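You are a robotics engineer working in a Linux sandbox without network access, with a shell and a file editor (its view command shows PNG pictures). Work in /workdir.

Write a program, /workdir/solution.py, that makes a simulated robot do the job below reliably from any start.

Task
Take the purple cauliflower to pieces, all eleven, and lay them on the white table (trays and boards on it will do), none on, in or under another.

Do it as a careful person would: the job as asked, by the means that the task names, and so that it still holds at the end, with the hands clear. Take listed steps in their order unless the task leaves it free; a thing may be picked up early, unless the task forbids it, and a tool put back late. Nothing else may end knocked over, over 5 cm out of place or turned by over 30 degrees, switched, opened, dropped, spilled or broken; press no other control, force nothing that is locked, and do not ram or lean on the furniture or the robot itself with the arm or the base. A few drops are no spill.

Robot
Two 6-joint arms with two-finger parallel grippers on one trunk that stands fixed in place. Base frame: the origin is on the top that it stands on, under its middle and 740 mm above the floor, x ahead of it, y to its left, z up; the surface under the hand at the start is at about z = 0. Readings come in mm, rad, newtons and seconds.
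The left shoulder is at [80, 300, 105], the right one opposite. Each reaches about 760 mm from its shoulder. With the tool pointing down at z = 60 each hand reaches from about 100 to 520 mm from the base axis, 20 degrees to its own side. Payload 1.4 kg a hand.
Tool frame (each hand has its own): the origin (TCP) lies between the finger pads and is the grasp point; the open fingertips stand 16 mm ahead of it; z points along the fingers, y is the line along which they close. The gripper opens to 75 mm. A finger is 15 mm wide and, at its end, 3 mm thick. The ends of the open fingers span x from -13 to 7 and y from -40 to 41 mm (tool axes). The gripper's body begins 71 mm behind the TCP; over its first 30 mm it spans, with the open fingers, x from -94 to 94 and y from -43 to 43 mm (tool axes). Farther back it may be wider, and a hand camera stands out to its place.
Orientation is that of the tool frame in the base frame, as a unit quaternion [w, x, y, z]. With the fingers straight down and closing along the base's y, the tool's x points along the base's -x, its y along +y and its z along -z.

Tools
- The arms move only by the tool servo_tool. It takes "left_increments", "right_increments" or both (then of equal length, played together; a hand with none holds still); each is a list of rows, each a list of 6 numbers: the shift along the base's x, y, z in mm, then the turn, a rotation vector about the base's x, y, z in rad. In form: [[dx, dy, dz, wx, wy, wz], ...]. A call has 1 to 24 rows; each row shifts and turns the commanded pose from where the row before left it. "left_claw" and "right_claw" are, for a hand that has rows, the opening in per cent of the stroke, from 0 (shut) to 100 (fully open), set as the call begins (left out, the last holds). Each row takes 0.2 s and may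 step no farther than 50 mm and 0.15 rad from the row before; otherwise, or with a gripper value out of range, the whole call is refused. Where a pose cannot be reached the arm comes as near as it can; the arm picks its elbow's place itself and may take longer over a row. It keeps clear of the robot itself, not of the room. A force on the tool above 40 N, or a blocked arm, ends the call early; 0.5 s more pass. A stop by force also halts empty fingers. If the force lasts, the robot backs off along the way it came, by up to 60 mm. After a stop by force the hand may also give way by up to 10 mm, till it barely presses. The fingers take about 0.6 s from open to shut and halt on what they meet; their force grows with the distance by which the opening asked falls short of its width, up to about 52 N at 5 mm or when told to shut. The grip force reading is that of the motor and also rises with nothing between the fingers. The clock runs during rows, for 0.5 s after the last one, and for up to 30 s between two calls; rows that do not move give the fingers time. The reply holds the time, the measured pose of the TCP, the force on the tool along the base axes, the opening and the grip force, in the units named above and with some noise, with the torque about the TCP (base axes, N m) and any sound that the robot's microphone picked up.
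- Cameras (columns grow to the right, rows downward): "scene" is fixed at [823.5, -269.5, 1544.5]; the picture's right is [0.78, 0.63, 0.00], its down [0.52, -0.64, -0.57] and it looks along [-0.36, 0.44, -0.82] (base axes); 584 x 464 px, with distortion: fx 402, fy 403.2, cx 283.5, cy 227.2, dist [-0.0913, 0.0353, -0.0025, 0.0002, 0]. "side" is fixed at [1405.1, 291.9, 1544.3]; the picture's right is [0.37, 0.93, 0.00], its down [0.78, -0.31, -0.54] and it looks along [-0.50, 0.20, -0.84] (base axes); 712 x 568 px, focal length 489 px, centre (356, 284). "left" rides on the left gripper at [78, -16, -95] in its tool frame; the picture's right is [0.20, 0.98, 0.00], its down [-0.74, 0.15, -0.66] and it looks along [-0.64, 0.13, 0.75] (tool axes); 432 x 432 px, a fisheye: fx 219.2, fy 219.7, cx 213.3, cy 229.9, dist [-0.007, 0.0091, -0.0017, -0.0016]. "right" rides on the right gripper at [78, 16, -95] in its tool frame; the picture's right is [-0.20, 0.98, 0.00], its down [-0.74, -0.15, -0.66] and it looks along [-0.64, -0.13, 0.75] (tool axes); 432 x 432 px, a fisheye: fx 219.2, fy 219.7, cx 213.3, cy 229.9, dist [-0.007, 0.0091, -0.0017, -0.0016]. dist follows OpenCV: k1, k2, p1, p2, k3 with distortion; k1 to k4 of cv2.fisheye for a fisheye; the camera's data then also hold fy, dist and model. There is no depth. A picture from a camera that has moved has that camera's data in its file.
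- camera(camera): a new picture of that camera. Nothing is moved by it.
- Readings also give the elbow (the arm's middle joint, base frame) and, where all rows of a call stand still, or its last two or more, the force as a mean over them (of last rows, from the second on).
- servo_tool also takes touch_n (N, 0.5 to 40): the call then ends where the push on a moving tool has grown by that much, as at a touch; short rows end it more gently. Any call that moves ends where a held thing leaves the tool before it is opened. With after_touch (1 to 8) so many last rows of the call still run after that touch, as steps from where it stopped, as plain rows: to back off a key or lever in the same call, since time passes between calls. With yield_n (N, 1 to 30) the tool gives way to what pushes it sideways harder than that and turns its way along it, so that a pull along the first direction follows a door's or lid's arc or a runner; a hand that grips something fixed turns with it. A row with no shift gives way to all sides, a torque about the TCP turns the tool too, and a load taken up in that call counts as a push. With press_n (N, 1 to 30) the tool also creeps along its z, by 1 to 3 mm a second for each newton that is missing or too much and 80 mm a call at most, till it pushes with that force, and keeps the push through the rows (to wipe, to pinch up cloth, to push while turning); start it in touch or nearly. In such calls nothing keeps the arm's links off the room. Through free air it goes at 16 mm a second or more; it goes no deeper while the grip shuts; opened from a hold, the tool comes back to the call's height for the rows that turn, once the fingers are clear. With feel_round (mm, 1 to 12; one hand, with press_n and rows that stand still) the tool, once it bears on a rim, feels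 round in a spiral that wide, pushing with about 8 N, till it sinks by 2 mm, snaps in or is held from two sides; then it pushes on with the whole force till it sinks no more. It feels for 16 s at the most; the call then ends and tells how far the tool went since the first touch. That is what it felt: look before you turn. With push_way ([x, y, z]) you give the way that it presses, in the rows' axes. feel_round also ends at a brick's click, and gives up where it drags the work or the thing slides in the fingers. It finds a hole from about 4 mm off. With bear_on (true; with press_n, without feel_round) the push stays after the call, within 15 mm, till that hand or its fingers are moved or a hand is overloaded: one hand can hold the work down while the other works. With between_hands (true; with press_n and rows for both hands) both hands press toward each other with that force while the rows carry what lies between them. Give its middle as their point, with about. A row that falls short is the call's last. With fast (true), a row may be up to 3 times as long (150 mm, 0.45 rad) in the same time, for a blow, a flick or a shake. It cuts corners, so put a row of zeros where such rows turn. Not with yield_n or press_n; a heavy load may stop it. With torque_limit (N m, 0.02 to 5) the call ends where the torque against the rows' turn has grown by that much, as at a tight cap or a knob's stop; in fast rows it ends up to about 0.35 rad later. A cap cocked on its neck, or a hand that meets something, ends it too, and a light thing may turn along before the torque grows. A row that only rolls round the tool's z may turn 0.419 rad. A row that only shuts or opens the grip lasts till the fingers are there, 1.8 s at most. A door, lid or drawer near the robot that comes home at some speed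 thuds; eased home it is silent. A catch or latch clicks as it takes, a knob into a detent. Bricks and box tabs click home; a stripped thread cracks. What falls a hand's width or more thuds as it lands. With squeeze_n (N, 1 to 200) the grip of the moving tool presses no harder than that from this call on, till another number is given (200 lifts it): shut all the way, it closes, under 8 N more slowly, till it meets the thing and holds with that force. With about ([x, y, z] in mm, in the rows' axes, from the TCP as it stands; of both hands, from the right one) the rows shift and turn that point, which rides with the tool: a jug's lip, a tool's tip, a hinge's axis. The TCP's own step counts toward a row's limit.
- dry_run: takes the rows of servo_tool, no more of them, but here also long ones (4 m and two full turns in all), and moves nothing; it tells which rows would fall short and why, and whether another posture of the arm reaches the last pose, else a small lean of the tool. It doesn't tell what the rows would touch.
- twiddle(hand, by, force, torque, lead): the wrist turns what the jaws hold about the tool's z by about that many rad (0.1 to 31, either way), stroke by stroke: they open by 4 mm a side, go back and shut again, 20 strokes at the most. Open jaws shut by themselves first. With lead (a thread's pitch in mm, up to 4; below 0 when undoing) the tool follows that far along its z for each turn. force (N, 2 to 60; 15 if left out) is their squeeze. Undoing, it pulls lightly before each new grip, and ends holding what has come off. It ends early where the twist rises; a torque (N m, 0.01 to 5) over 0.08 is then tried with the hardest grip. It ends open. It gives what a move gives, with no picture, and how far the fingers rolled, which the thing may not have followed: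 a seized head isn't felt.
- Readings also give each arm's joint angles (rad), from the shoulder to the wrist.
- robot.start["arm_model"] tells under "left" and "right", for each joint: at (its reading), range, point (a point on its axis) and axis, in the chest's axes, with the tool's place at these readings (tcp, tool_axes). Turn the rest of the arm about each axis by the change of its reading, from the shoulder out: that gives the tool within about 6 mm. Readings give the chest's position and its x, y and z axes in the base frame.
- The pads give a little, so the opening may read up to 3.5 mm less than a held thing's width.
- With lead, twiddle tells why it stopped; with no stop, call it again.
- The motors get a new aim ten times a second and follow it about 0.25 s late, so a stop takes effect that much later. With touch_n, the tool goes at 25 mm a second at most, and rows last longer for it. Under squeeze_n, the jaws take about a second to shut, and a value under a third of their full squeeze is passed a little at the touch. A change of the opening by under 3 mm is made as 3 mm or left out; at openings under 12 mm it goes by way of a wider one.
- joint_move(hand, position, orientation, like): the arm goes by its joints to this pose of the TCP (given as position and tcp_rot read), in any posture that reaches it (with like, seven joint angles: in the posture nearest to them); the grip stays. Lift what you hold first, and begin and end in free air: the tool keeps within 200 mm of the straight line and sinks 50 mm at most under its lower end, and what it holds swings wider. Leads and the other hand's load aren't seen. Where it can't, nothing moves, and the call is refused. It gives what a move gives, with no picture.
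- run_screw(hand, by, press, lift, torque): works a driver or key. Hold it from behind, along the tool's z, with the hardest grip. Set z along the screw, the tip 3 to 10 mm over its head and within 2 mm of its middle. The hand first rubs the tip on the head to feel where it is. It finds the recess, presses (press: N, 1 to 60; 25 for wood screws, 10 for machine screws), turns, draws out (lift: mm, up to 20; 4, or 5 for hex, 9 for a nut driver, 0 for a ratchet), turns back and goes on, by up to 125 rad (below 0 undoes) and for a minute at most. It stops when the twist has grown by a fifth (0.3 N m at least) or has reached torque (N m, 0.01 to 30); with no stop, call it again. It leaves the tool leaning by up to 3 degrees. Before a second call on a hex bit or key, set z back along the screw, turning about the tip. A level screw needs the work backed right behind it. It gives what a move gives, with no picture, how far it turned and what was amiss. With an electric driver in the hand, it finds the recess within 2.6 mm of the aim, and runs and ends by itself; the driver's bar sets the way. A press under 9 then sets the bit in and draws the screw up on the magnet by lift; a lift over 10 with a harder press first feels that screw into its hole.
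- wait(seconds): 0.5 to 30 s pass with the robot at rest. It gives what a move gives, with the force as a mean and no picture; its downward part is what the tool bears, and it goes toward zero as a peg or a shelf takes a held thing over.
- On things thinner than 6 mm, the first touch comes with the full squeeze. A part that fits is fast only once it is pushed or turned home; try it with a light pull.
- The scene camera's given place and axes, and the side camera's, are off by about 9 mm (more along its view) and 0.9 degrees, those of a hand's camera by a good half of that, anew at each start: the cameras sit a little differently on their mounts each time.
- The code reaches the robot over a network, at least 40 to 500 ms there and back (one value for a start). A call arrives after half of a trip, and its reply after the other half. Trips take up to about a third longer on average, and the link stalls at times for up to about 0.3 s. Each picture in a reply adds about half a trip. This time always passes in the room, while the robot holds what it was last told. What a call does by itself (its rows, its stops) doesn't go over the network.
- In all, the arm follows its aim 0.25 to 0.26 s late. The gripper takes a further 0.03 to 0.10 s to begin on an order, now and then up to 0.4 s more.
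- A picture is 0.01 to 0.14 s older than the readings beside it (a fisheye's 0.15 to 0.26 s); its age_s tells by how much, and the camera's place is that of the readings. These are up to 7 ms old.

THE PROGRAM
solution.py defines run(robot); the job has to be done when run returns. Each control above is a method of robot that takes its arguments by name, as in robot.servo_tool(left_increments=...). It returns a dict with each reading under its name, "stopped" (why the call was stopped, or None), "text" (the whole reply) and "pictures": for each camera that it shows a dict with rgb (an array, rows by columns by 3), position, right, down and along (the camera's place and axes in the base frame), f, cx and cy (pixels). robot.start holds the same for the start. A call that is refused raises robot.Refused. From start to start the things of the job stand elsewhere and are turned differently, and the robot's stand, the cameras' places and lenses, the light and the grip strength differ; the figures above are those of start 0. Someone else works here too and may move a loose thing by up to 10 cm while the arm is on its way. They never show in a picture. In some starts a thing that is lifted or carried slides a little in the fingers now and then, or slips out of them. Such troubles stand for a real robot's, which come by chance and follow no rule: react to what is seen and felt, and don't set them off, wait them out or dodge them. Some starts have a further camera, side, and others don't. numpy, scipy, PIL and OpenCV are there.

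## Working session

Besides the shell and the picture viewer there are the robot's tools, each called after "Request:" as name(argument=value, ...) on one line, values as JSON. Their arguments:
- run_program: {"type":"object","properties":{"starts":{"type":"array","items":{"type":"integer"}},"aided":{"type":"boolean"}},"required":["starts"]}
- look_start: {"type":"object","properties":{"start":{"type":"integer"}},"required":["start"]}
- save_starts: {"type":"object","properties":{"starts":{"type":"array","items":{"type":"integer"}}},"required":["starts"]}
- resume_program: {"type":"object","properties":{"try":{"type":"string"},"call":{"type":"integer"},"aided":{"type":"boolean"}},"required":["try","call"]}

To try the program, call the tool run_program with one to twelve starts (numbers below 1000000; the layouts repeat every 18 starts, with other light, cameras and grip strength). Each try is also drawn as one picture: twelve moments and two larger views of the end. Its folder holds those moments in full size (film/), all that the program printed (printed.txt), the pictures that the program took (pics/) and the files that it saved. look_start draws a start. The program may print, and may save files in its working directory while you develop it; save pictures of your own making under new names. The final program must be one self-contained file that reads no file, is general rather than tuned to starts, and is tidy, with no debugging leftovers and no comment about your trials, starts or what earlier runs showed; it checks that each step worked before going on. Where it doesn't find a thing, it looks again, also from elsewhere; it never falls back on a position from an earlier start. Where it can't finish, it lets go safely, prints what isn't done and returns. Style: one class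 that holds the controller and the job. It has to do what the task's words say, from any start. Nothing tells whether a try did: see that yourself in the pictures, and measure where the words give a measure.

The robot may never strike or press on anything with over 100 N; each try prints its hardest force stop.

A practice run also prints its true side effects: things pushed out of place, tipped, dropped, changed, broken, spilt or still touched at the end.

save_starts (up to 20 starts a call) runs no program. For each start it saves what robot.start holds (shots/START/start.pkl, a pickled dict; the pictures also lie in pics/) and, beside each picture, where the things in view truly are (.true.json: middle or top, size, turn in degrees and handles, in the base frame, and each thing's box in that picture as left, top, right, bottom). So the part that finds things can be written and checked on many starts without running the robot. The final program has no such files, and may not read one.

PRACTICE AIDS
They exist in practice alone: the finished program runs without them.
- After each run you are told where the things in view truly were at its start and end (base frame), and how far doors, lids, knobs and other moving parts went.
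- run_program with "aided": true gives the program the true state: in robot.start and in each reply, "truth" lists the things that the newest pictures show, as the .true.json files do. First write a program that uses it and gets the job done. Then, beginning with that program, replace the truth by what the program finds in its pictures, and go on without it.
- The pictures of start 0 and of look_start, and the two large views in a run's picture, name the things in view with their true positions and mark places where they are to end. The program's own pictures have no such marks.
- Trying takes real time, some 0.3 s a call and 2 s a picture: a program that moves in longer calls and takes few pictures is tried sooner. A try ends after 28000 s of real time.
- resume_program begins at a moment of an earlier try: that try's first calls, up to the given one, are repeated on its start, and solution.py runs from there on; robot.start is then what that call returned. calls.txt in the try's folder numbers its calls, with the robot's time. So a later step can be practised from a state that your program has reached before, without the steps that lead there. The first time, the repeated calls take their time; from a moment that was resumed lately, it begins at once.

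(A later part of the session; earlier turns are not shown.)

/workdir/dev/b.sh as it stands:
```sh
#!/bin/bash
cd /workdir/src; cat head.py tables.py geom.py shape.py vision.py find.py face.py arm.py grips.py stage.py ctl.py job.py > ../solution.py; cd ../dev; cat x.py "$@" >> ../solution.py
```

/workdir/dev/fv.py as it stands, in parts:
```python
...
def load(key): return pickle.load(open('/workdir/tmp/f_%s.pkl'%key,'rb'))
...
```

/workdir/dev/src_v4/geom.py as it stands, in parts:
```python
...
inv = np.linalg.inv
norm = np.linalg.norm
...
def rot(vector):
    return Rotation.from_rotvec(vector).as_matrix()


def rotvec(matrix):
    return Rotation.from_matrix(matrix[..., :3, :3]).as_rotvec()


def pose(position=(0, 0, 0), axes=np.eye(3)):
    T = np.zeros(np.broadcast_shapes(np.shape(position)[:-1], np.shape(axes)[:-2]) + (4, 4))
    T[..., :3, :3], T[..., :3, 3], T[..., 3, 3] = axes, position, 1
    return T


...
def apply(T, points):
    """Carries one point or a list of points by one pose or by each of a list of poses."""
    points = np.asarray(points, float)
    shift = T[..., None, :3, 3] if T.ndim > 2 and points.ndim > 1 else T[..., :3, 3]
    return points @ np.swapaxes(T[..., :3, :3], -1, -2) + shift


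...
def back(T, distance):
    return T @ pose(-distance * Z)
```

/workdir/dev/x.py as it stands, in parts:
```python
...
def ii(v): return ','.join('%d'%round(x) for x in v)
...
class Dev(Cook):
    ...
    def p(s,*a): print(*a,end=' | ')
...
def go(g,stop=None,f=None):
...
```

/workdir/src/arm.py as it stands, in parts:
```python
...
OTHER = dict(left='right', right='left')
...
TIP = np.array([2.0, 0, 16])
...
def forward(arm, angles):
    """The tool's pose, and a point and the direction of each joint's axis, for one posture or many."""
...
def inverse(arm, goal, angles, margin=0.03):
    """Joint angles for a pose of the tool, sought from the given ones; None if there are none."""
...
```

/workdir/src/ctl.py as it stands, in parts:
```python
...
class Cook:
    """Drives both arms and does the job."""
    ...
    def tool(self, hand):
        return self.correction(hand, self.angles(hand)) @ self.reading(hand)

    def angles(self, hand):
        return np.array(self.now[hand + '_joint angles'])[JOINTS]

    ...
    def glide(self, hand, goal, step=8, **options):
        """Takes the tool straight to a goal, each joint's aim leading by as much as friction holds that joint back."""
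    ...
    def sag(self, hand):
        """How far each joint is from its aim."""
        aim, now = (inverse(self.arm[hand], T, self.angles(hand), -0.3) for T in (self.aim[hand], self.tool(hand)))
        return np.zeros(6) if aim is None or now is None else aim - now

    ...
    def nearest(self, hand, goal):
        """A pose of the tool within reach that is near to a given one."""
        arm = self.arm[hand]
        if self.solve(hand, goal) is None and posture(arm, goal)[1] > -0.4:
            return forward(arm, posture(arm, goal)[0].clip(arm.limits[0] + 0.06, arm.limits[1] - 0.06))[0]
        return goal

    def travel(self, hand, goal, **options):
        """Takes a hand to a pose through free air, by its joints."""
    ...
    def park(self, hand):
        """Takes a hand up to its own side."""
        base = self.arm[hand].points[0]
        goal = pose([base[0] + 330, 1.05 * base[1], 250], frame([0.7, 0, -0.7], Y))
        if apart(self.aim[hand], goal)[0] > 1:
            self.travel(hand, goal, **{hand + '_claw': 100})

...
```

Request:
resume_program(try="137_start68", call=60)

```text
start 68: the program ran to its end; ended at 112 s after 0 calls; force stops 0; side effects: floret p7 is still touched; picture: runs/142_start68/film.png
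truly, at the start (base frame, mm): white table top [345.0, -31.0, 0.0], turned 90.0 degrees; purple cauliflower middle [201.0, -46.0, 31.0], turned 95.0 degrees; purple floret middle [196.0, 16.0, 30.0], turned 95.0 degrees; purple floret middle [198.0, 5.0, 55.0], turned 95.0 degrees; purple floret middle [221.0, 6.0, 33.0], turned 95.0 degrees; purple floret middle [199.0, -21.0, 71.0], turned 95.0 degrees; purple floret middle [223.0, -15.0, 56.0], turned 95.0 degrees; purple floret middle [209.0, -47.0, 67.0], turned 95.0 degrees; purple floret middle [206.0, -65.0, 55.0], turned 95.0 degrees; yellow parts board middle [217.0, -23.0, 6.0], turned -85.0 degrees; crank knob middle [305.0, -250.0, -222.0], turned 90.0 degrees; grinding ring middle [310.0, 195.0, -231.0], turned -90.0 degrees; green hopper middle [395.0, -140.0, -220.0], turned -90.0 degrees; blue parts board middle [305.0, -165.0, -244.0], turned -90.0 degrees; bearing wheel middle [220.0, 195.0, -233.0], turned -90.0 degrees; blue parts board middle [305.0, 115.0, -231.0], turned -90.0 degrees
truly, at the end (base frame, mm): white table top [345.0, -31.0, 0.0], turned 90.0 degrees; purple cauliflower middle [181.0, -73.0, 61.0], turned 85.0 degrees; purple floret middle [187.0, -12.0, 56.0], turned 85.0 degrees; purple floret middle [188.0, -22.0, 82.0], turned 85.0 degrees; purple floret middle [210.0, -26.0, 60.0], turned 85.0 degrees; purple floret middle [441.0, 265.0, 14.0], turned 173.0 degrees; purple floret middle [208.0, -46.0, 84.0], turned 85.0 degrees; purple floret middle [189.0, -75.0, 96.0], turned 85.0 degrees; purple floret middle [215.0, -78.0, 67.0], turned 85.0 degrees; purple floret middle [183.0, -92.0, 85.0], turned 85.0 degrees; yellow parts board middle [217.0, -24.0, 6.0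], turned -85.0 degrees; crank middle [210.0, -166.0, -228.0], turned -90.0 degrees; catch drawer middle [235.0, 30.0, -222.0], turned -90.0 degrees; hopper lid middle [305.0, -85.0, -229.0], turned -90.0 degrees; blue parts board middle [305.0, -165.0, -244.0], turned -90.0 degrees; crank knob middle [305.0, -250.0, -222.0], turned 90.0 degrees
```

```bash
cd /workdir; grep -v '^$' runs/142_start68/printed.txt | cut -c1-900
```

```text
key d4264r
CRASH  in attempt
    action(*arguments)
    ~~~~~~^^^^^^^^^^^^
  File "solution.py", line 1876, in step
    s.keep();print('\n@%d t%d %s:'%(s.n,s.now['time'],s.parts),end=' ')
    ~~~~~~^^
  File "solution.py", line 1874, in keep
    pickle.dump({k:v for k,v in s.__dict__.items() if k not in('robot','seen','stop','now')}|{'now':{k:v for k,v in s.now.items() if k!='pictures'}},open('/workdir/dev/st/%s_%s.pkl'%(s.key,name or s.n),'wb'))
    ~~~~~~~~~~~^^^^^^^^^^^^^^^^^^^^^^^^^^^^^^^^^^^^^^^^^^^^^^^^^^^^^^^^^^^^^^^^^^^^^^^^^^^^^^^^^^^^^^^^^^^^^^^^^^^^^^^^^^^^^^^^^^^^^^^^^^^^^^^^^^^^^^^^^^^^^^^^^^^^^^^^^^^^^^^^^^^^^^^^^^^^^^^^^^^^^^^^^^^^^^^^^
AttributeError: Can't get local object 'run.<locals>.gl'
END @60 t111 cpu0 ABCEFGHIJK
```

```bash
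cd /workdir; cat > dev/f4.py <<'E'
TAG='d'
def gl(g,h,goal,*a,**k):
    r=Cook.glide(g,h,goal,*a,**k);d=inv(goal)@g.tool(h);g.p('gl',ii(apply(d,TIP)-TIP),'%.1f°'%np.degrees(norm(rotvec(d))));return r
Dev.glide=gl
def run(robot):
    g=Dev(robot,'d4264_60');VERB[0]=1
    go(g,lambda s:'J' not in s.parts)
E
bash dev/b.sh f4.py
```

```text
(no output)
```

Request:
resume_program(try="137_start68", call=60)

```text
start 68: the program ran to its end; ended at 476 s after 171 calls; force stops 0; side effects: cf core is still touched; picture: runs/143_start68/film.png
truly, at the start (base frame, mm): white table top [345.0, -31.0, 0.0], turned 90.0 degrees; purple cauliflower middle [201.0, -46.0, 31.0], turned 95.0 degrees; purple floret middle [196.0, 16.0, 30.0], turned 95.0 degrees; purple floret middle [198.0, 5.0, 55.0], turned 95.0 degrees; purple floret middle [221.0, 6.0, 33.0], turned 95.0 degrees; purple floret middle [199.0, -21.0, 71.0], turned 95.0 degrees; purple floret middle [223.0, -15.0, 56.0], turned 95.0 degrees; purple floret middle [209.0, -47.0, 67.0], turned 95.0 degrees; purple floret middle [206.0, -65.0, 55.0], turned 95.0 degrees; yellow parts board middle [217.0, -23.0, 6.0], turned -85.0 degrees; crank knob middle [305.0, -250.0, -222.0], turned 90.0 degrees; grinding ring middle [310.0, 195.0, -231.0], turned -90.0 degrees; green hopper middle [395.0, -140.0, -220.0], turned -90.0 degrees; blue parts board middle [305.0, -165.0, -244.0], turned -90.0 degrees; bearing wheel middle [220.0, 195.0, -233.0], turned -90.0 degrees; blue parts board middle [305.0, 115.0, -231.0], turned -90.0 degrees
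truly, at the end (base frame, mm): white table top [345.0, -31.0, 0.0], turned 90.0 degrees; purple cauliflower middle [485.0, -12.0, 200.0], turned 26.0 degrees; purple floret middle [519.0, 5.0, 151.0], turned 26.0 degrees; purple floret middle [540.0, -206.0, 27.0], turned -65.0 degrees; purple floret middle [441.0, 265.0, 14.0], turned 173.0 degrees; purple floret middle [524.0, -30.0, 186.0], turned 26.0 degrees; purple floret middle [503.0, -44.0, 171.0], turned 26.0 degrees; purple floret middle [422.0, -287.0, 14.0], turned 130.0 degrees; purple floret middle [483.0, -243.0, 13.0], turned -109.0 degrees; purple floret middle [288.0, -248.0, 14.0], turned 150.0 degrees; purple floret middle [388.0, -157.0, 20.0], turned 41.0 degrees; yellow parts board middle [217.0, -24.0, 6.0], turned -85.0 degrees; crank knob middle [305.0, -250.0, -222.0], turned 90.0 degrees; green hopper middle [395.0, -140.0, -220.0], turned -90.0 degrees; hopper lid middle [305.0, -85.0, -229.0], turned -90.0 degrees; blue parts board middle [305.0, -165.0, -244.0], turned -90.0 degrees
truly, parts that move: window handle turns from 0 (shut) to 90 (open) degrees: 0 at the start, 0 to 0 on the way, 0 at the end
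```

```bash
cd /workdir; grep -v '^$' runs/143_start68/printed.txt | cut -c1-900
```

```text
key d4264r
@60 t111 ABCEFGHIJK: st1 381,-13,106 up1.0 | Kl f0.0 s1 | gl 0,1,-2 0.5° | gl -1,1,1 0.4° | gl 0,4,-1 1.0° | gl 1,0,-1 0.5° | gl -1,-3,-1 0.5° | gl 0,3,0 0.4° | gl -1,2,0 0.4° | 17,-16,-1/17,-16,40 g38 | g37 | hold 0.62 1,-3,0 0,-1,0° g37.1 | <pop> | 
@82 t160 ABCEFGHIJK: hold 0.62 1,-3,-1 1,0,0° g37.1 | st5 410,57,186 up0.2 | Gr f0.0 s1 | gl 0,-1,0 0.5° | gl 1,2,0 0.9° | gl 0,0,1 0.2° | gl 1,-1,0 0.3° | -12,-16,63/14,-16,70 g24 | g21 | pull True F10 (8:1) wig g21,37 | gl 4,1,-1 0.8° | lay 433,-257 | 
@111 t231 ABCEFHIJK: hold 0.54 -2,-2,1 1,0,0° g36.8 | st6 332,64,120 up0.4 | Br f0.0 s-1 | gl -1,1,2 0.5° | gl 3,1,2 0.6° | gl 2,1,2 0.1° | gl 2,1,1 0.2° | gl 4,2,0 0.9° | 67,-16,39/45,-18,63 g29 | w12 62,-16,36 g29 | <pop> | w12 49,0,30 g30 | g27 | pull True F8 (0:1) g27,37 | gl 2,0,-3 0.3° | lay 535,-219 | 
@140 t290 ACEFHIJK: hold 0.79 0,-2,0 -3,0,-1° g36.8 | st10 360,20,163 up0.5 | Ir f0.0 s1 | TRAVEL r 0.20,0.46,1.41,0.79,1.57,0.06 now 0.20,0.46,1.41,0.79,1.57,0.06 want 1.47,-0.17,2.86,-1.10,2.53,-1.07 other 0.54,-0.18,2.31,-0.23,0.99,0.35 ["left joints allow a turn about the tool's z of: [2.443, -1.571]"] | Trouble: no free way
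@147 t308 ACEFHIJK: INSPECT | hold 0.69 0,-2,-1 -3,0,-1° g36.8 | st1 325,1,77 up0.9 | 0.60 | 
@152 t318 ACEFHIJK: hold 0.72 1,-2,-1 -3,0,-1° g36.8 | st12 409,8,180 up0.4 | Ir f0.0 s1 | gl -2,1,-1 0.7° | gl 1,0,1 0.2° | gl -1,1,-1 0.3° | gl 1,0,0 0.2° | gl 1,-2,-2 0.5° | -33,-18,20/-3,-18,33 g30 | g24 | <pop> | pull True F21 (19:17) g21,36 | gl 2,-1,-1 0.8° | lay 323,-260 | 
@183 t387 ACEFHJK: hold 0.44 1,-2,-3 -1,0,-4° g36.4 | st20 539,18,310 up0.8 | Jr f11.4 s-1 | gl 1,-1,-1 0.4° | gl 1,3,0 0.5° | gl -4,-2,1 0.4° | gl 4,4,-3 0.5° | gl 2,1,-2 0.2° | gl -1,0,1 0.4° | -17,-34,2/-17,-34,41 g36 | g33 | SECURE | gl 5,-8,-3 1.2° | gl 0,-4,-1 0.8° | gl 6,-9,-2 2.3° | gl 6,-8,-3 2.2° | HOLD 0.50 5,-2,-3 -1,0,0° g36.4 | gl -5,2,4 1.2° | gl 3,-8,-2 1.3° | gl 8,-8,-2 1.5° | gl 7,-8,-5 1.0° | HOLD 0.57 7,-3,-4 -1,1,0° g37.1 | <pop, pop, thud> | pull True F19 (17:16) g34,37 | gl 1,0,0 0.4° | lay 383,-159 | 
@231 t476 ACEFHK: 
END @231 t476 cpu32 ACEFHK
```

```bash
cd /workdir; cat > dev/f4.py <<'E'
TAG='g'
def run(robot):
    g=Dev(robot);rng=np.random.default_rng(5);LOG=[]
    Q=[('left',[0.48,0.19,2.33,-1.04,1.09,1.41]),('right',[1.2,0.05,2.4,-0.8,2.4,-1.38]),('left',[0.3,0.55,1.3,0.2,0.8,1.0]),('right',[0.25,0.6,1.0,0.6,0.8,1.5]),('right',[0.75,-0.28,2.05,0.5,1.33,-0.35]),('left',[-0.5,0.3,1.6,0.3,2.2,-0.5])]
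    for h,q in Q:
        arm=g.arm[h];T=forward(arm,np.array(q))[0];T[2,3]=max(T[2,3],200)
        try:
            g.park(OTHER[h]);g.travel(h,g.nearest(h,back(T,70)))
        except Trouble: continue
        LOG.append((h,'travel',g.angles(h),g.sag(h),None,None))
        for d in (35,10,10,10,0,0,0):
            if d!=10 or rng.random()<.6: goal=back(T,d)@pose(rng.normal(0,1.2,3),rot(rng.normal(0,.012,3)))
            q0=g.angles(h);want=inverse(arm,goal,q0,-.3);g.glide(h,goal);LOG.append((h,d,g.angles(h),g.sag(h),want-q0,g.angles(h)-want))
    pickle.dump(LOG,open('/workdir/tmp/gl_%s.pkl'%g.key,'wb'))
    print('\n'*2500)
E
bash dev/b.sh f4.py
```

```text
(no output)
```

Request:
run_program(starts=[0,5], aided=true)

```text
start 0: the program ran to its end; ended at 127 s after 58 calls; force stops 0; side effects: none; picture: runs/144_start0/film.png
truly, at the start (base frame, mm): white table top [468.0, -45.0, 0.0], turned 0.0 degrees; purple cauliflower middle [436.0, 103.0, 31.0], turned 4.0 degrees; purple floret middle [498.0, 108.0, 30.0], turned 4.0 degrees; purple floret middle [487.0, 105.0, 55.0], turned 4.0 degrees; purple floret middle [488.0, 82.0, 33.0], turned 4.0 degrees; purple floret middle [461.0, 104.0, 71.0], turned 4.0 degrees; purple floret middle [467.0, 81.0, 56.0], turned 4.0 degrees; purple floret middle [464.0, 65.0, 32.0], turned 4.0 degrees; purple floret middle [435.0, 95.0, 67.0], turned 4.0 degrees; purple floret middle [438.0, 69.0, 38.0], turned 4.0 degrees; purple floret middle [417.0, 98.0, 55.0], turned 4.0 degrees; purple floret middle [419.0, 80.0, 35.0], turned 4.0 degrees; yellow parts board middle [458.0, 87.0, 6.0], turned -176.0 degrees
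truly, at the end (base frame, mm): white table top [468.0, -45.0, 0.0], turned 0.0 degrees; purple cauliflower middle [436.0, 103.0, 31.0], turned 4.0 degrees; purple floret middle [498.0, 108.0, 30.0], turned 4.0 degrees; purple floret middle [487.0, 105.0, 55.0], turned 4.0 degrees; purple floret middle [488.0, 82.0, 33.0], turned 4.0 degrees; purple floret middle [461.0, 104.0, 71.0], turned 4.0 degrees; purple floret middle [467.0, 81.0, 56.0], turned 4.0 degrees; purple floret middle [464.0, 65.0, 32.0], turned 4.0 degrees; purple floret middle [435.0, 95.0, 67.0], turned 4.0 degrees; purple floret middle [438.0, 69.0, 38.0], turned 4.0 degrees; purple floret middle [417.0, 98.0, 55.0], turned 4.0 degrees; purple floret middle [419.0, 80.0, 35.0], turned 4.0 degrees
truly, parts that move: window handle turns from 0 (shut) to 90 (open) degrees: 0 at the start, 0 to 0 on the way, 0 at the end

start 5: the program ran to its end; ended at 149 s after 58 calls; force stops 0; side effects: none; picture: runs/144_start5/film.png
truly, at the start (base frame, mm): white table top [345.0, -131.0, 0.0], turned 90.0 degrees; purple cauliflower middle [193.0, -142.0, 31.0], turned 93.0 degrees; purple floret middle [189.0, -81.0, 30.0], turned 93.0 degrees; purple floret middle [192.0, -92.0, 55.0], turned 93.0 degrees; purple floret middle [215.0, -91.0, 33.0], turned 93.0 degrees; purple floret middle [192.0, -118.0, 71.0], turned 93.0 degrees; purple floret middle [216.0, -113.0, 56.0], turned 93.0 degrees; purple floret middle [231.0, -116.0, 32.0], turned 93.0 degrees; purple floret middle [200.0, -144.0, 67.0], turned 93.0 degrees; purple floret middle [227.0, -142.0, 38.0], turned 93.0 degrees; purple floret middle [197.0, -162.0, 55.0], turned 93.0 degrees; yellow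 parts board middle [210.0, -121.0, 6.0], turned -87.0 degrees; crank knob middle [305.0, -350.0, -222.0], turned 90.0 degrees; green hopper middle [395.0, -240.0, -220.0], turned -90.0 degrees; blue parts board middle [305.0, -265.0, -244.0], turned -90.0 degrees; hopper lid middle [305.0, -185.0, -229.0], turned -90.0 degrees
truly, at the end (base frame, mm): white table top [345.0, -131.0, 0.0], turned 90.0 degrees; purple cauliflower middle [193.0, -142.0, 31.0], turned 93.0 degrees; purple floret middle [189.0, -81.0, 30.0], turned 93.0 degrees; purple floret middle [192.0, -92.0, 55.0], turned 93.0 degrees; purple floret middle [215.0, -91.0, 33.0], turned 93.0 degrees; purple floret middle [192.0, -118.0, 71.0], turned 93.0 degrees; purple floret middle [216.0, -113.0, 56.0], turned 93.0 degrees; purple floret middle [231.0, -116.0, 32.0], turned 93.0 degrees; purple floret middle [200.0, -144.0, 67.0], turned 93.0 degrees; purple floret middle [227.0, -142.0, 38.0], turned 93.0 degrees; purple floret middle [197.0, -162.0, 55.0], turned 93.0 degrees; yellow parts board middle [210.0, -121.0, 6.0], turned -87.0 degrees
```

```bash
cd /workdir; python3 - <<'E'
import pickle,glob,numpy as np
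for f in sorted(glob.glob('tmp/gl_*.pkl'))[:1]:
    L=pickle.load(open(f,'rb'))
    for i in range(0,len(L),8):
        print(L[i][0],L[i][2].round(2))
        for j in range(6):
            print('  ',j,'%d |'%(1000*L[i][3][j]),' '.join('%4d:%3d/%3d'%(1000*r[4][j],round(1000*r[5][j]),round(1000*r[3][j])) for r in L[i+1:i+8]))
E
```

```text
left [ 0.35  0.02  2.57 -1.09  0.98  1.41]
   0 7 |   64:  0/  8   51:  0/ 10    0:  2/  8   -2: -3/  1    7:  1/  5    0: -3/  4    7: -2/  8
   1 -26 |   74: -5/ 20   80:  7/ 10   -6:  5/-18   -4:  3/-22    5: -2/ 14   16:  1/ 11  -23:  8/-22
   2 13 | -115:  7/-23  -88: -2/-20    1: -1/ 12    0:  1/ 12  -37:  7/-22   -8: -3/-19   -3:  0/-21
   3 -14 |   12: -2/ 15    8:-10/ 26   10: -6/ 32    6: 15/ 17   27: -6/ 24  -18: -1/-11   50: -3/ 19
   4 -8 |   33: -3/ 12   83: -4/ 18    4:  3/ 15   -2: -4/ -5    1:  2/  5  -18: -4/ -5   20: -6/ 15
   5 14 |    8:  2/ 13    6:  6/  7   -5:  4/-14   -3: -3/-11   -6:  3/-14   12: -1/ 10  -28:  1/-11
right [ 1.39 -0.14  2.54 -0.71  2.58 -1.34]
   0 8 |  -99:  1/ -7   -1: -1/ -7  -66:  0/ -7    3:  2/  4  -21:  0/ -7    0: -1/ -4   -5:  0/ -6
   1 6 |   73:  0/ 14    0:  0/ 14   70: -3/ 14   18: -1/ 13   48:  1/ 13  -14:  5/-20  -14: -4/-17
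   2 -6 |  -70:  7/-23   -7: -5/-19  -60: 10/-29  -16: -6/-25  -24:  1/-24   19:  8/  6   -6:  5/-19
   3 -14 |  -17: -2/-12    1: 10/  5  -17: -7/ -4    1:  1/ 17  -44: -4/-11    5: -1/ 15    7:  4/ 11
   4 9 | -115:  0/-10    0:  2/  2  -52: -4/ -8   15:  0/  9    4: -3/ 12  -11: -6/ -3  -19:  1/-11
   5 -10 |  -14:  1/-13   -1:  1/-13   -9: -6/ -6   -4:  0/ -9   -1: -2/  2   -4: -8/ -5   14: -1/ 10
left [0.18 0.36 1.46 0.3  0.72 0.92]
   0 6 |   70: -2/  7    1:  0/  7   36:  0/  7   -8: -2/ -4   20: -2/  8    2: -1/ 10   -2: -3/ -1
   1 19 |   92: -3/ 24    3:  3/ 22   61: -4/ 25   20: -2/ 27   23:  2/ 23  -13: 14/-28  -22:  4/-32
   2 -21 |  -77: -3/-21    2: -2/  3  -60: 10/-24  -28:  3/-26  -29: -2/-24   32:  0/ 16   36:  4/ 11
   3 -15 |  -61: 11/-27  -10:-18/ -7   -6: -4/-12   19:-10/ 23    0:  0/  4  -30:  5/-20  -46: -5/-13
   4 -14 |   61: -4/ 11    3: -2/ 13   33:  2/  9  -42:  4/-14   24: -3/ 14    6: -3/ 18  -17: -2/ -9
   5 5 |   63: -7/ 18    6:  7/ 10   -2:  2/-10   -1:  1/  1   14:  0/ 11    2:  0/ 13   21:  6/  6
right [0.13 0.45 1.08 0.76 0.73 1.39]
   0 8 |   67:  0/  9   38:  0/  9   -3: -4/ -3    6:  0/  6   12:  1/  6    5: -3/  9   -7:  0/ -7
   1 12 |   50: -7/ 20   75:  1/ 15    0:  0/-13   32:-10/ 21    7:  3/ 18   -5:  5/-18   -8:  8/-25
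   2 -7 |    8:  3/-16  -44:  1/-13   -9: -9/-10  -72: 14/-25   26:-13/ 27   15: 28/ -4   -4:  5/-21
   3 -23 | -132: -6/-18  -51:  4/-26   16: 13/  3   75: -5/ 13  -58: 16/-29  -18:-20/ -8  -17: -1/-13
   4 -17 |   39: -4/ 14   19:  2/ 13   -1:  1/ -2   -3:  3/ -6    5:  2/  9   24: -1/ 12  -40:  1/-13
   5 13 |   80: -2/ 16   35:  1/ 16    0:  1/ 17  -34: -2/ -6   42: -5/ 15    6:  1/ 14  -19:  0/-11
right [ 0.66 -0.42  1.88  0.8   1.26 -0.4 ]
   0 10 |   45:  3/  8   26:  0/  8    5:  1/  8    0:  0/  9    1: -1/ 10    8: -2/ 11   -3: -4/ -2
   1 -10 |   66:  4/ 11   48:  2/ 12  -27: -1/-13   41: -1/ 15   21: -1/ 15   -4: -1/-14    2: -2/  7
   2 13 |   54:  2/ 12   34:  3/ 10   41:  3/ 13  -70: 12/-28   19:  6/  9  -11:  8/-23  -16:  2/-27
   3 17 | -100:  4/-16 -107:  1/-13  -49:  2/-17   79: -6/ 20  -69:  1/-14   21:-14/ 29   34:  7/ 23
   4 13 |   28:  6/  9   14:  0/  9   20:  1/  8    1:  1/  9  -20: -1/-10   12: -5/ 14    3:  6/ 10
   5 -9 |   26: -4/ 15   -6: -4/ -8   28:  0/ 11   19: -1/ 13  -17: -3/ -7    7: -1/ 10  -14: -1/-10
left [-0.38  0.14  1.61  0.5   2.27 -0.42]
   0 -4 |  -65: -1/ -6    1:  1/ -1    0: -1/ -2    1:  1/ -1  -60: -1/ -6   12: -1/  7  -14:  3/ -8
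   1 0 |   71: -2/ 14    2: -2/ 16    2: -2/ 20    2: -2/ 19   93: -5/ 24   27:  1/ 23  -53: 10/-23
   2 -6 |  -22: -4/ -9    3:  4/ 11   -4:  4/-23   -4:  2/-25  -49:  7/-30  -42: -4/-25   94:  9/  6
   3 5 |  -88: 15/-30  -14:-13/-19   12:-13/ 31   12:  6/ 22  -53: -3/-12   41: -6/ 20  -93: -3/-11
   4 16 |  -48:  0/-10    0: -2/ -9    1: -2/  7    1: -2/  8  -24: -1/ -8   24: -9/ 18  -44:  7/-16
   5 6 |  -55:  1/-12   -1: -1/-12    0: -1/  3    0:  1/  6  -22: -3/ -8   23:  3/  8  -50:  2/-11
```

```bash
cd /workdir && ls && wc -l src/* && cat dev/b.sh dev/final.sh dev/f2.py && cat src/ctl.py
```

```text
dev
pics
runs
shots
solution.py
src
start0
tmp
   138 src/arm.py
   362 src/ctl.py
    89 src/face.py
   137 src/find.py
    74 src/geom.py
    88 src/grips.py
    13 src/head.py
   518 src/job.py
     4 src/run.py
    95 src/shape.py
    47 src/stage.py
    99 src/tables.py
   189 src/vision.py
  1853 total
#!/bin/bash
cd /workdir/src; cat head.py tables.py geom.py shape.py vision.py find.py face.py arm.py grips.py stage.py ctl.py job.py > ../solution.py; cd ../dev; cat x.py "$@" >> ../solution.py
#!/bin/bash
cd /workdir/src; cat head.py tables.py geom.py shape.py vision.py find.py face.py arm.py grips.py stage.py ctl.py job.py run.py > ../solution.py
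TAG='d'
def run(robot):
    VERB[0]=1;g=Dev(robot);go(g,lambda s:sum(s.failures.values())>7)


# ---------------------------------------------------------------- the controller and the job

TRIES = 8  # for each part


class Trouble(Exception):
    """A step did not work."""


class Cook:
    """Drives both arms and does the job."""

    def __init__(self, robot):
        self.robot = robot
        self.now = dict(robot.start)
        self.random = np.random.default_rng(0)
        chest = pose(self.now['chest position'], np.array(self.now['chest axes']).T)
        self.ideal = {hand: make_arm(self.now['arm_model'][hand], chest) for hand in HANDS}  # the arms as they are read
        self.arm = dict(self.ideal)  # and as they are thought to be
        self.pairs, self.levels = [], []
        self.told = {hand: self.reading(hand) for hand in HANDS}  # the commanded poses
        self.aim = dict(self.told)  # and where they truly lie
        self.nominal = {hand: inv(self.reading(hand)) @ make_view(self.now['pictures'][hand]).pose for hand in HANDS}
        self.mount = dict(self.nominal)
        self.mounts = {hand: [] for hand in HANDS}
        for hand in HANDS:
            self.check_mount(hand, make_view(self.now['pictures'][hand]))
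        self.parts = FLORETS + CORE
        self.head = {}  # the head's pose as each hand has seen it
        self.board = {}  # and that of the board's top
        self.tray = pose([0, 9999, 0])  # the board's top, as last seen
        self.laid = []  # places of loose pieces on the table
        self.carrier = None  # the hand that carries the head
        self.held = None  # and the part by which it does so
        self.stance = {}
        self.failures = dict.fromkeys(self.parts + STEM, 0)
        self.load = {hand: np.empty((0, 3)) for hand in HANDS}  # points on what a hand carries, in its frame
        self.hold = None  # the grip in which the core was last taken
        self.doubt = False  # whether the head may have other florets than is thought
        self.loose = 0  # how many florets were heard to come loose and are not yet taken away

    # -- readings

    def reading(self, hand):
        w, x, y, z = self.now[hand + '_tcp_rot']
        return pose(self.now[hand + '_position'], Rotation.from_quat([x, y, z, w]).as_matrix())

    def correction(self, hand, angles):
        """The motion that takes the tool from where it is read to where it is thought to be."""
        return forward(self.arm[hand], angles)[0] @ inv(forward(self.ideal[hand], angles)[0])

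    def tool(self, hand):
        return self.correction(hand, self.angles(hand)) @ self.reading(hand)

    def angles(self, hand):
        return np.array(self.now[hand + '_joint angles'])[JOINTS]

    def gap(self, hand):
        return self.now[hand + '_finger_gap']

    def force(self, hand):
        return np.array(self.now.get(hand + '_mean force', self.now[hand + '_contact_force']))

    def call(self, control, **arguments):
        try:
            reply = getattr(self.robot, control)(**arguments)
        except self.robot.Refused as refusal:
            raise Trouble(f'a call was refused: {refusal}') from refusal
        before = self.tool(self.carrier or HANDS[0])
        if control == 'servo_tool':
            self.now = {key: value for key, value in self.now.items() if 'mean' not in key}
        self.now.update(reply)
        if self.carrier:
            old = self.head[self.carrier]
            new = self.tool(self.carrier) @ inv(before) @ old
            self.head = {hand: shifted(new, old, T) for hand, T in self.head.items()}
        self.loose = max(0, self.loose + reply['text'].count('pop') - reply['text'].count('snap'))
        self.doubt |= 'thud' in reply['text']
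        return reply

    # -- moving

    def as_read(self, hand, path):
        """The poses that an arm has to be told for its tool to go along a path, as far as its joints allow."""
        arm, angles, told = self.arm[hand], self.angles(hand), []
        for T in path:
            found = inverse(arm, T, angles, -0.5)
            angles = angles if found is None else found.clip(*arm.limits)
            if found is None or (angles != found).any():
                T = forward(arm, angles)[0]
            told.append(inv(self.correction(hand, angles)) @ T)
        return told, T

    def stand(self, hand):
        """Notes that a hand is told to be where it is."""
        self.told[hand], self.aim[hand] = self.reading(hand), self.tool(hand)

    def play(self, paths, rest=0, **options):
        """Takes hands through lists of poses, together. False if the move was stopped."""
        length, told, ends = max(map(len, paths.values())) + rest, {}, {}
        for hand, path in paths.items():
            told[hand], ends[hand] = self.as_read(hand, path)
            told[hand] = [self.told[hand]] + told[hand] + told[hand][-1:] * (length - len(path))
        rows = {hand: [] for hand in paths}
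        for i in range(length):
            count = int(max(max(np.array(apart(*path[i:i + 2])) / [48, 0.145]) for path in told.values())) + 1
            for hand, path in told.items():
                A, B = path[i:i + 2]
                row = np.r_[B[:3, 3] - A[:3, 3], rotvec(B[:3, :3] @ A[:3, :3].T)] / count
                rows[hand] += [(row * (np.abs(row).max() > 0.002)).tolist()] * count
        for first in range(0, max(map(len, rows.values())), 24):
            chunk = {hand + '_increments': rows[hand][first:first + 24] for hand in paths}
            if self.call('servo_tool', **chunk, **options)['stopped']:
                for hand in paths:
                    self.stand(hand)
                return False
        for hand in paths:
            self.told[hand], self.aim[hand] = told[hand][-1], ends[hand]
        return True

    def line(self, hand, goal, step=20, rest=1, **options):
        distance, angle = apart(self.aim[hand], goal)
        count = int(max(distance / step, angle / 0.12)) + 1
        return self.play({hand: [between(self.aim[hand], goal, (i + 1) / count) for i in range(count)]}, rest, **options)

    def glide(self, hand, goal, step=8, **options):
        """Takes the tool straight to a goal, each joint's aim leading by as much as friction holds that joint back."""
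        arm, start, lead = self.arm[hand], self.tool(hand), self.sag(hand)
        count, way, path = int(max(np.array(apart(start, goal)) / [step, 0.1])) + 1, [self.angles(hand)], []
        for share in np.linspace(0, 1, count + 1):
            way.append(inverse(arm, between(start, goal, share), way[-1], -0.3))
            if way[-1] is None:
                raise Trouble('a pose is out of reach')
        for angles, change in zip(way[1:], np.gradient(way[1:], axis=0)):
            push = FRICTION * np.clip(count * change / 0.003, -1, 1)
            lead = np.where(lead * push >= push ** 2, lead, push)
            path.append(forward(arm, angles + lead)[0])
        return self.play({hand: path}, 2, **options)

    def settle(self, hand, goal, within_mm=1.0, tries=2):
        for _ in range(tries):
            distance, angle = apart(self.tool(hand), goal)
            if distance > within_mm or angle > 0.02:
                self.glide(hand, goal)

    def sag(self, hand):
        """How far each joint is from its aim."""
        aim, now = (inverse(self.arm[hand], T, self.angles(hand), -0.3) for T in (self.aim[hand], self.tool(hand)))
        return np.zeros(6) if aim is None or now is None else aim - now

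    def loaded(self, hand, goal, force, point, sag):
        """The aim at which the tool, held back at a goal, pushes with a force at one of its points."""
        angles = inverse(self.arm[hand], goal, self.angles(hand), -0.3)
        if angles is None:
            raise Trouble('a pose is out of reach')
        T, points, axes = forward(self.arm[hand], angles)
        return forward(self.arm[hand], angles + sag + np.cross(axes, apply(T, point) - points) @ force / STIFFNESS)[0]

    def jaws(self, hand, gap, rows=4, **options):
        return self.play({hand: [self.aim[hand]] * rows}, **{hand + '_claw': float(np.clip(gap / 0.75, 0, 100))}, **options)

    def body(self, hand, angles, gap=75):
        """Points on a hand, and the middle line of its arm."""
        T, joints, _ = forward(self.arm[hand], angles)
        links = np.vstack([np.linspace(a, b, 6) for a, b in zip(joints[1:], joints[2:])])
        return apply(T, np.vstack([hand_points(gap, self.nominal[hand][:3, 3]), self.load[hand]])), links

    def clearance(self, hand, angles, others, gap=75, floor=None):
        """The least room between an arm in a posture and the table, the robot itself and the head."""
        points, links = self.body(hand, angles, gap)
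        shoulder = self.arm[hand].points[0]
        if floor is None:
            floor = 55 if self.head else 110
        room = [points[:, 2].min() - floor, links[6:, 2].min() - 58, norm((links[-7] - shoulder)[:2]) - 90,
                elbow_room(points), elbow_room(links) - 35,
                norm(points - np.c_[np.tile(shoulder[:2], (len(points), 1)), points[:, 2].clip(0, 130)], axis=1).min() - 75,
                cdist(points, links[:8]).min() - 50, cdist(points, others[0]).min() - 35, cdist(links, others[1]).min() - 100,
                cdist(points, others[1]).min() - 60, cdist(links, others[0]).min() - 60]
        if self.head and self.carrier != hand:
            local = apply(inv(self.head[hand]), points)
            near = local[norm(local - HEART, axis=1) < 130]
            room += [distance_to(SHAPE.bodies[name], near).min(initial=99) - 10 for name in self.parts]
        return min(room)

    def others(self, hand):
        other = OTHER[hand]
        return self.body(other, self.angles(other), self.gap(other))

    def solve(self, hand, goal):
        """Joint angles for a pose of the tool; None if it is out of reach."""
        arm = self.arm[hand]
        for seed in (self.angles(hand), arm.home, arm.home + 1.6 * np.eye(6)[5], arm.home - 1.6 * np.eye(6)[5]):
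            angles = inverse(arm, goal, seed)
            if angles is not None:
                return angles
        return None

    def nearest(self, hand, goal):
        """A pose of the tool within reach that is near to a given one."""
        arm = self.arm[hand]
        if self.solve(hand, goal) is None and posture(arm, goal)[1] > -0.4:
            return forward(arm, posture(arm, goal)[0].clip(arm.limits[0] + 0.06, arm.limits[1] - 0.06))[0]
        return goal

    def travel(self, hand, goal, **options):
        """Takes a hand to a pose through free air, by its joints."""
        arm, others = self.arm[hand], self.others(hand)

        def check_aim():
            if np.abs(self.sag(hand)).max() > (0.12 if len(self.load[hand]) else 0.06):
                self.stand(hand)  # the robot has dropped some of what it was told

        check_aim()
        first = inverse(arm, self.aim[hand], self.angles(hand))
        first, last = self.angles(hand) if first is None else first, self.solve(hand, goal)
        if last is None:
            raise Trouble('a pose is out of reach')

        def steps(way, size):
            return np.vstack([np.linspace(a, b, int(np.abs(b - a).max() / size) + 2)[1:] for a, b in zip(way, way[1:])])

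        def room(angles):
            return self.clearance(hand, angles, others)

        def limited(angles):
            return np.clip(angles, arm.limits[0] + 0.03, arm.limits[1] - 0.03)

        def escape(angles):
            way = [angles]
            while len(way) < 9 and room(way[-1]) < 20:
                way.append(max(limited(way[-1] + 0.06 * unit(self.random.normal(size=(24, 6)))), key=room))
            return way

        for wanted in (15, 8, 0, -8):
            leaving, coming = escape(first), escape(last)[::-1]
            least = min(wanted, room(leaving[-1]) - 2, room(coming[0]) - 2)
            for attempt in range(200):
                vias = np.linspace(leaving[-1], coming[0], 3 + attempt % 2)[1:-1]
                vias += self.random.normal(0, min(0.1 + attempt / 100, 0.7), vias.shape) * (attempt > 0)
                way = steps([leaving[-1], *limited(vias), coming[0]], 0.075)
                if all(room(angles) > least for angles in self.random.permutation(way)):
                    way = [*leaving[1:], *way, *coming[1:]][:-1]
                    if not self.play({hand: [forward(arm, angles)[0] for angles in way] + [goal]}, 2, **options):
                        raise Trouble('the arm was stopped on its way')
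                    check_aim()
                    if (np.array(apart(self.tool(hand), goal)) > [60, 0.35]).any():
                        raise Trouble('the arm did not arrive')
                    return
        raise Trouble('no free way')

    def park(self, hand):
        """Takes a hand up to its own side."""
        base = self.arm[hand].points[0]
        goal = pose([base[0] + 330, 1.05 * base[1], 250], frame([0.7, 0, -0.7], Y))
        if apart(self.aim[hand], goal)[0] > 1:
            self.travel(hand, goal, **{hand + '_claw': 100})

    def carry(self, hand, part=None):
        """Notes which hand now has the head, if any, and by which part."""
        if self.carrier:
            self.load[self.carrier] = np.empty((0, 3))
        self.carrier, self.held, self.board = hand, part, {}
        if hand:
            points = np.vstack([SHAPE.bodies[name].points for name in self.parts])
            self.load[hand] = apply(inv(self.tool(hand)) @ self.head[hand], convex(points).points)

    def note_parts(self, parts):
        """Notes which parts the head still has."""
        self.loose = max(0, self.loose + min(0, len(parts) - len(self.parts)))
        self.parts = parts

    # -- seeing

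    def check_mount(self, hand, view):
        """Notes how a hand's camera sits on it, going by the open fingers in its picture."""
        if self.gap(hand) > 70 and len(self.mounts[hand]) < 5:
            mount = true_mount(view, self.nominal[hand], self.gap(hand))
            if mount is not None:
                self.mounts[hand].append(mount)
                self.mount[hand] = min(self.mounts[hand][::-1], key=lambda a: sum(apart(a, b)[0] for b in self.mounts[hand]))

    def picture(self, hand):
        """A new picture from a hand, and the pose of its camera."""
        picture = self.call('camera', camera=hand)['pictures'][hand]
        view = make_view(picture, np.split(apply(inv(self.mount[hand]), finger_points(self.gap(hand))), 2))
        self.check_mount(hand, view)
        return view, self.correction(hand, self.angles(hand)) @ view.pose @ inv(self.nominal[hand]) @ self.mount[hand]

    def sighting(self, hand):
        """Where the head is from a hand, and how that arm stands."""
        angles = self.angles(hand)
        return SimpleNamespace(hand=hand, angles=angles, head=inv(forward(self.arm[hand], angles)[0]) @ self.head[hand])

    def calibrate(self, hand, earlier=None):
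        """Refines the arms' models by the head as a hand has just seen it, and as it was seen or is held by the other."""
        if self.carrier or earlier:
            self.pairs.append((self.sighting(hand), earlier or self.sighting(self.carrier)))
        if self.board:
            self.levels.append(self.sighting(hand))
        for each, errors in joint_errors(self.ideal, self.pairs, self.levels).items():
            before, angles = self.tool(each), inverse(self.arm[each], self.aim[each], self.angles(each), -0.5)
            self.arm[each] = SimpleNamespace(**{**vars(self.ideal[each]), 'home': self.ideal[each].home - errors})
            self.aim[each] = self.correction(each, self.angles(each) if angles is None else angles) @ self.told[each]
            for poses in (self.head, self.board):
                if each in poses:
                    poses[each] = self.tool(each) @ inv(before) @ poses[each]
        self.share(hand)

    def share(self, hand):
        """Has both hands go by what one has seen of a head that lies on the table."""
        if not self.carrier:
            self.head = dict.fromkeys(HANDS, self.head[hand])
            self.board = dict.fromkeys(self.board, self.board.get(hand))

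    def eye_pose(self, hand, target, distance, side=0.0):
        """A free pose from which a hand's camera looks down at a point."""
        others, choices = self.others(hand), []
        toward = unit((target - self.arm[hand].points[0]) * [1, 1, 0])
        for farther, swing, lean in itertools.product((0, 35, 70, 105), (0, 0.5, -0.5, 1, -1), (0.44, 0.18, 0.7, 0.95)):
            ahead = rot((side + swing) * Z) @ toward
            along = np.sin(lean) * ahead - np.cos(lean) * Z
            goal = pose(target - (distance + farther) * along, frame(along, ahead) @ rot(-0.3 * X)) @ inv(self.nominal[hand])
            angles = inverse(self.arm[hand], goal, self.arm[hand].home)
            if angles is not None:
                choices.append((self.clearance(hand, angles, others), goal))
                if choices[-1][0] > 15:
                    return goal
        if not choices or max(room for room, _ in choices) < 5:
            raise Trouble('no place to look from')
        return max(choices, key=lambda choice: choice[0])[1]

    def follow(self, hand, slack, face=False, count=False, guesses=()):
        """Looks at the head where it is expected and notes where it is, and on request which florets it has.

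        It goes by the cut face if told to or if that is what shows, else by the dome. False if it is not seen there."""
        view, camera = self.picture(hand)
        head, board, parts = self.head[hand], self.board.get(hand), self.parts
        starts = [inv(camera) @ H for H in (head, *guesses)]
        if face or unit(apply(inv(head), camera[:3, 3]) - [15, 0, 30])[1] > 0.55:
            T, score = max((track_face(view, T, parts, slack) for T in starts), key=lambda fit: fit[1])
            B = None
        else:
            if board is not None:
                P = inv(head) @ board
                board = inv(camera) @ head @ pose(P[:3, 3] * [1, 1, 0], rot(np.arctan2(P[1, 0], P[0, 0]) * Z))
            if count:
                moved = [] if self.carrier else [aligned(view, starts[0], parts)]
                T, B, score, parts = recount(view, starts + moved, board, parts, self.loose, slack)
                if parts == CORE and self.held == CORE:
                    self.note_parts(parts)
                    return True
            else:
                T, B, score = max((track(view, T, board, parts, slack) for T in starts), key=lambda fit: fit[2])
        if score > 0.42:
            self.head[hand] = camera @ T
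            self.note_parts(parts)
            if B is not None:
                self.board[hand] = camera @ B
            self.share(hand)
        return score > 0.42
```

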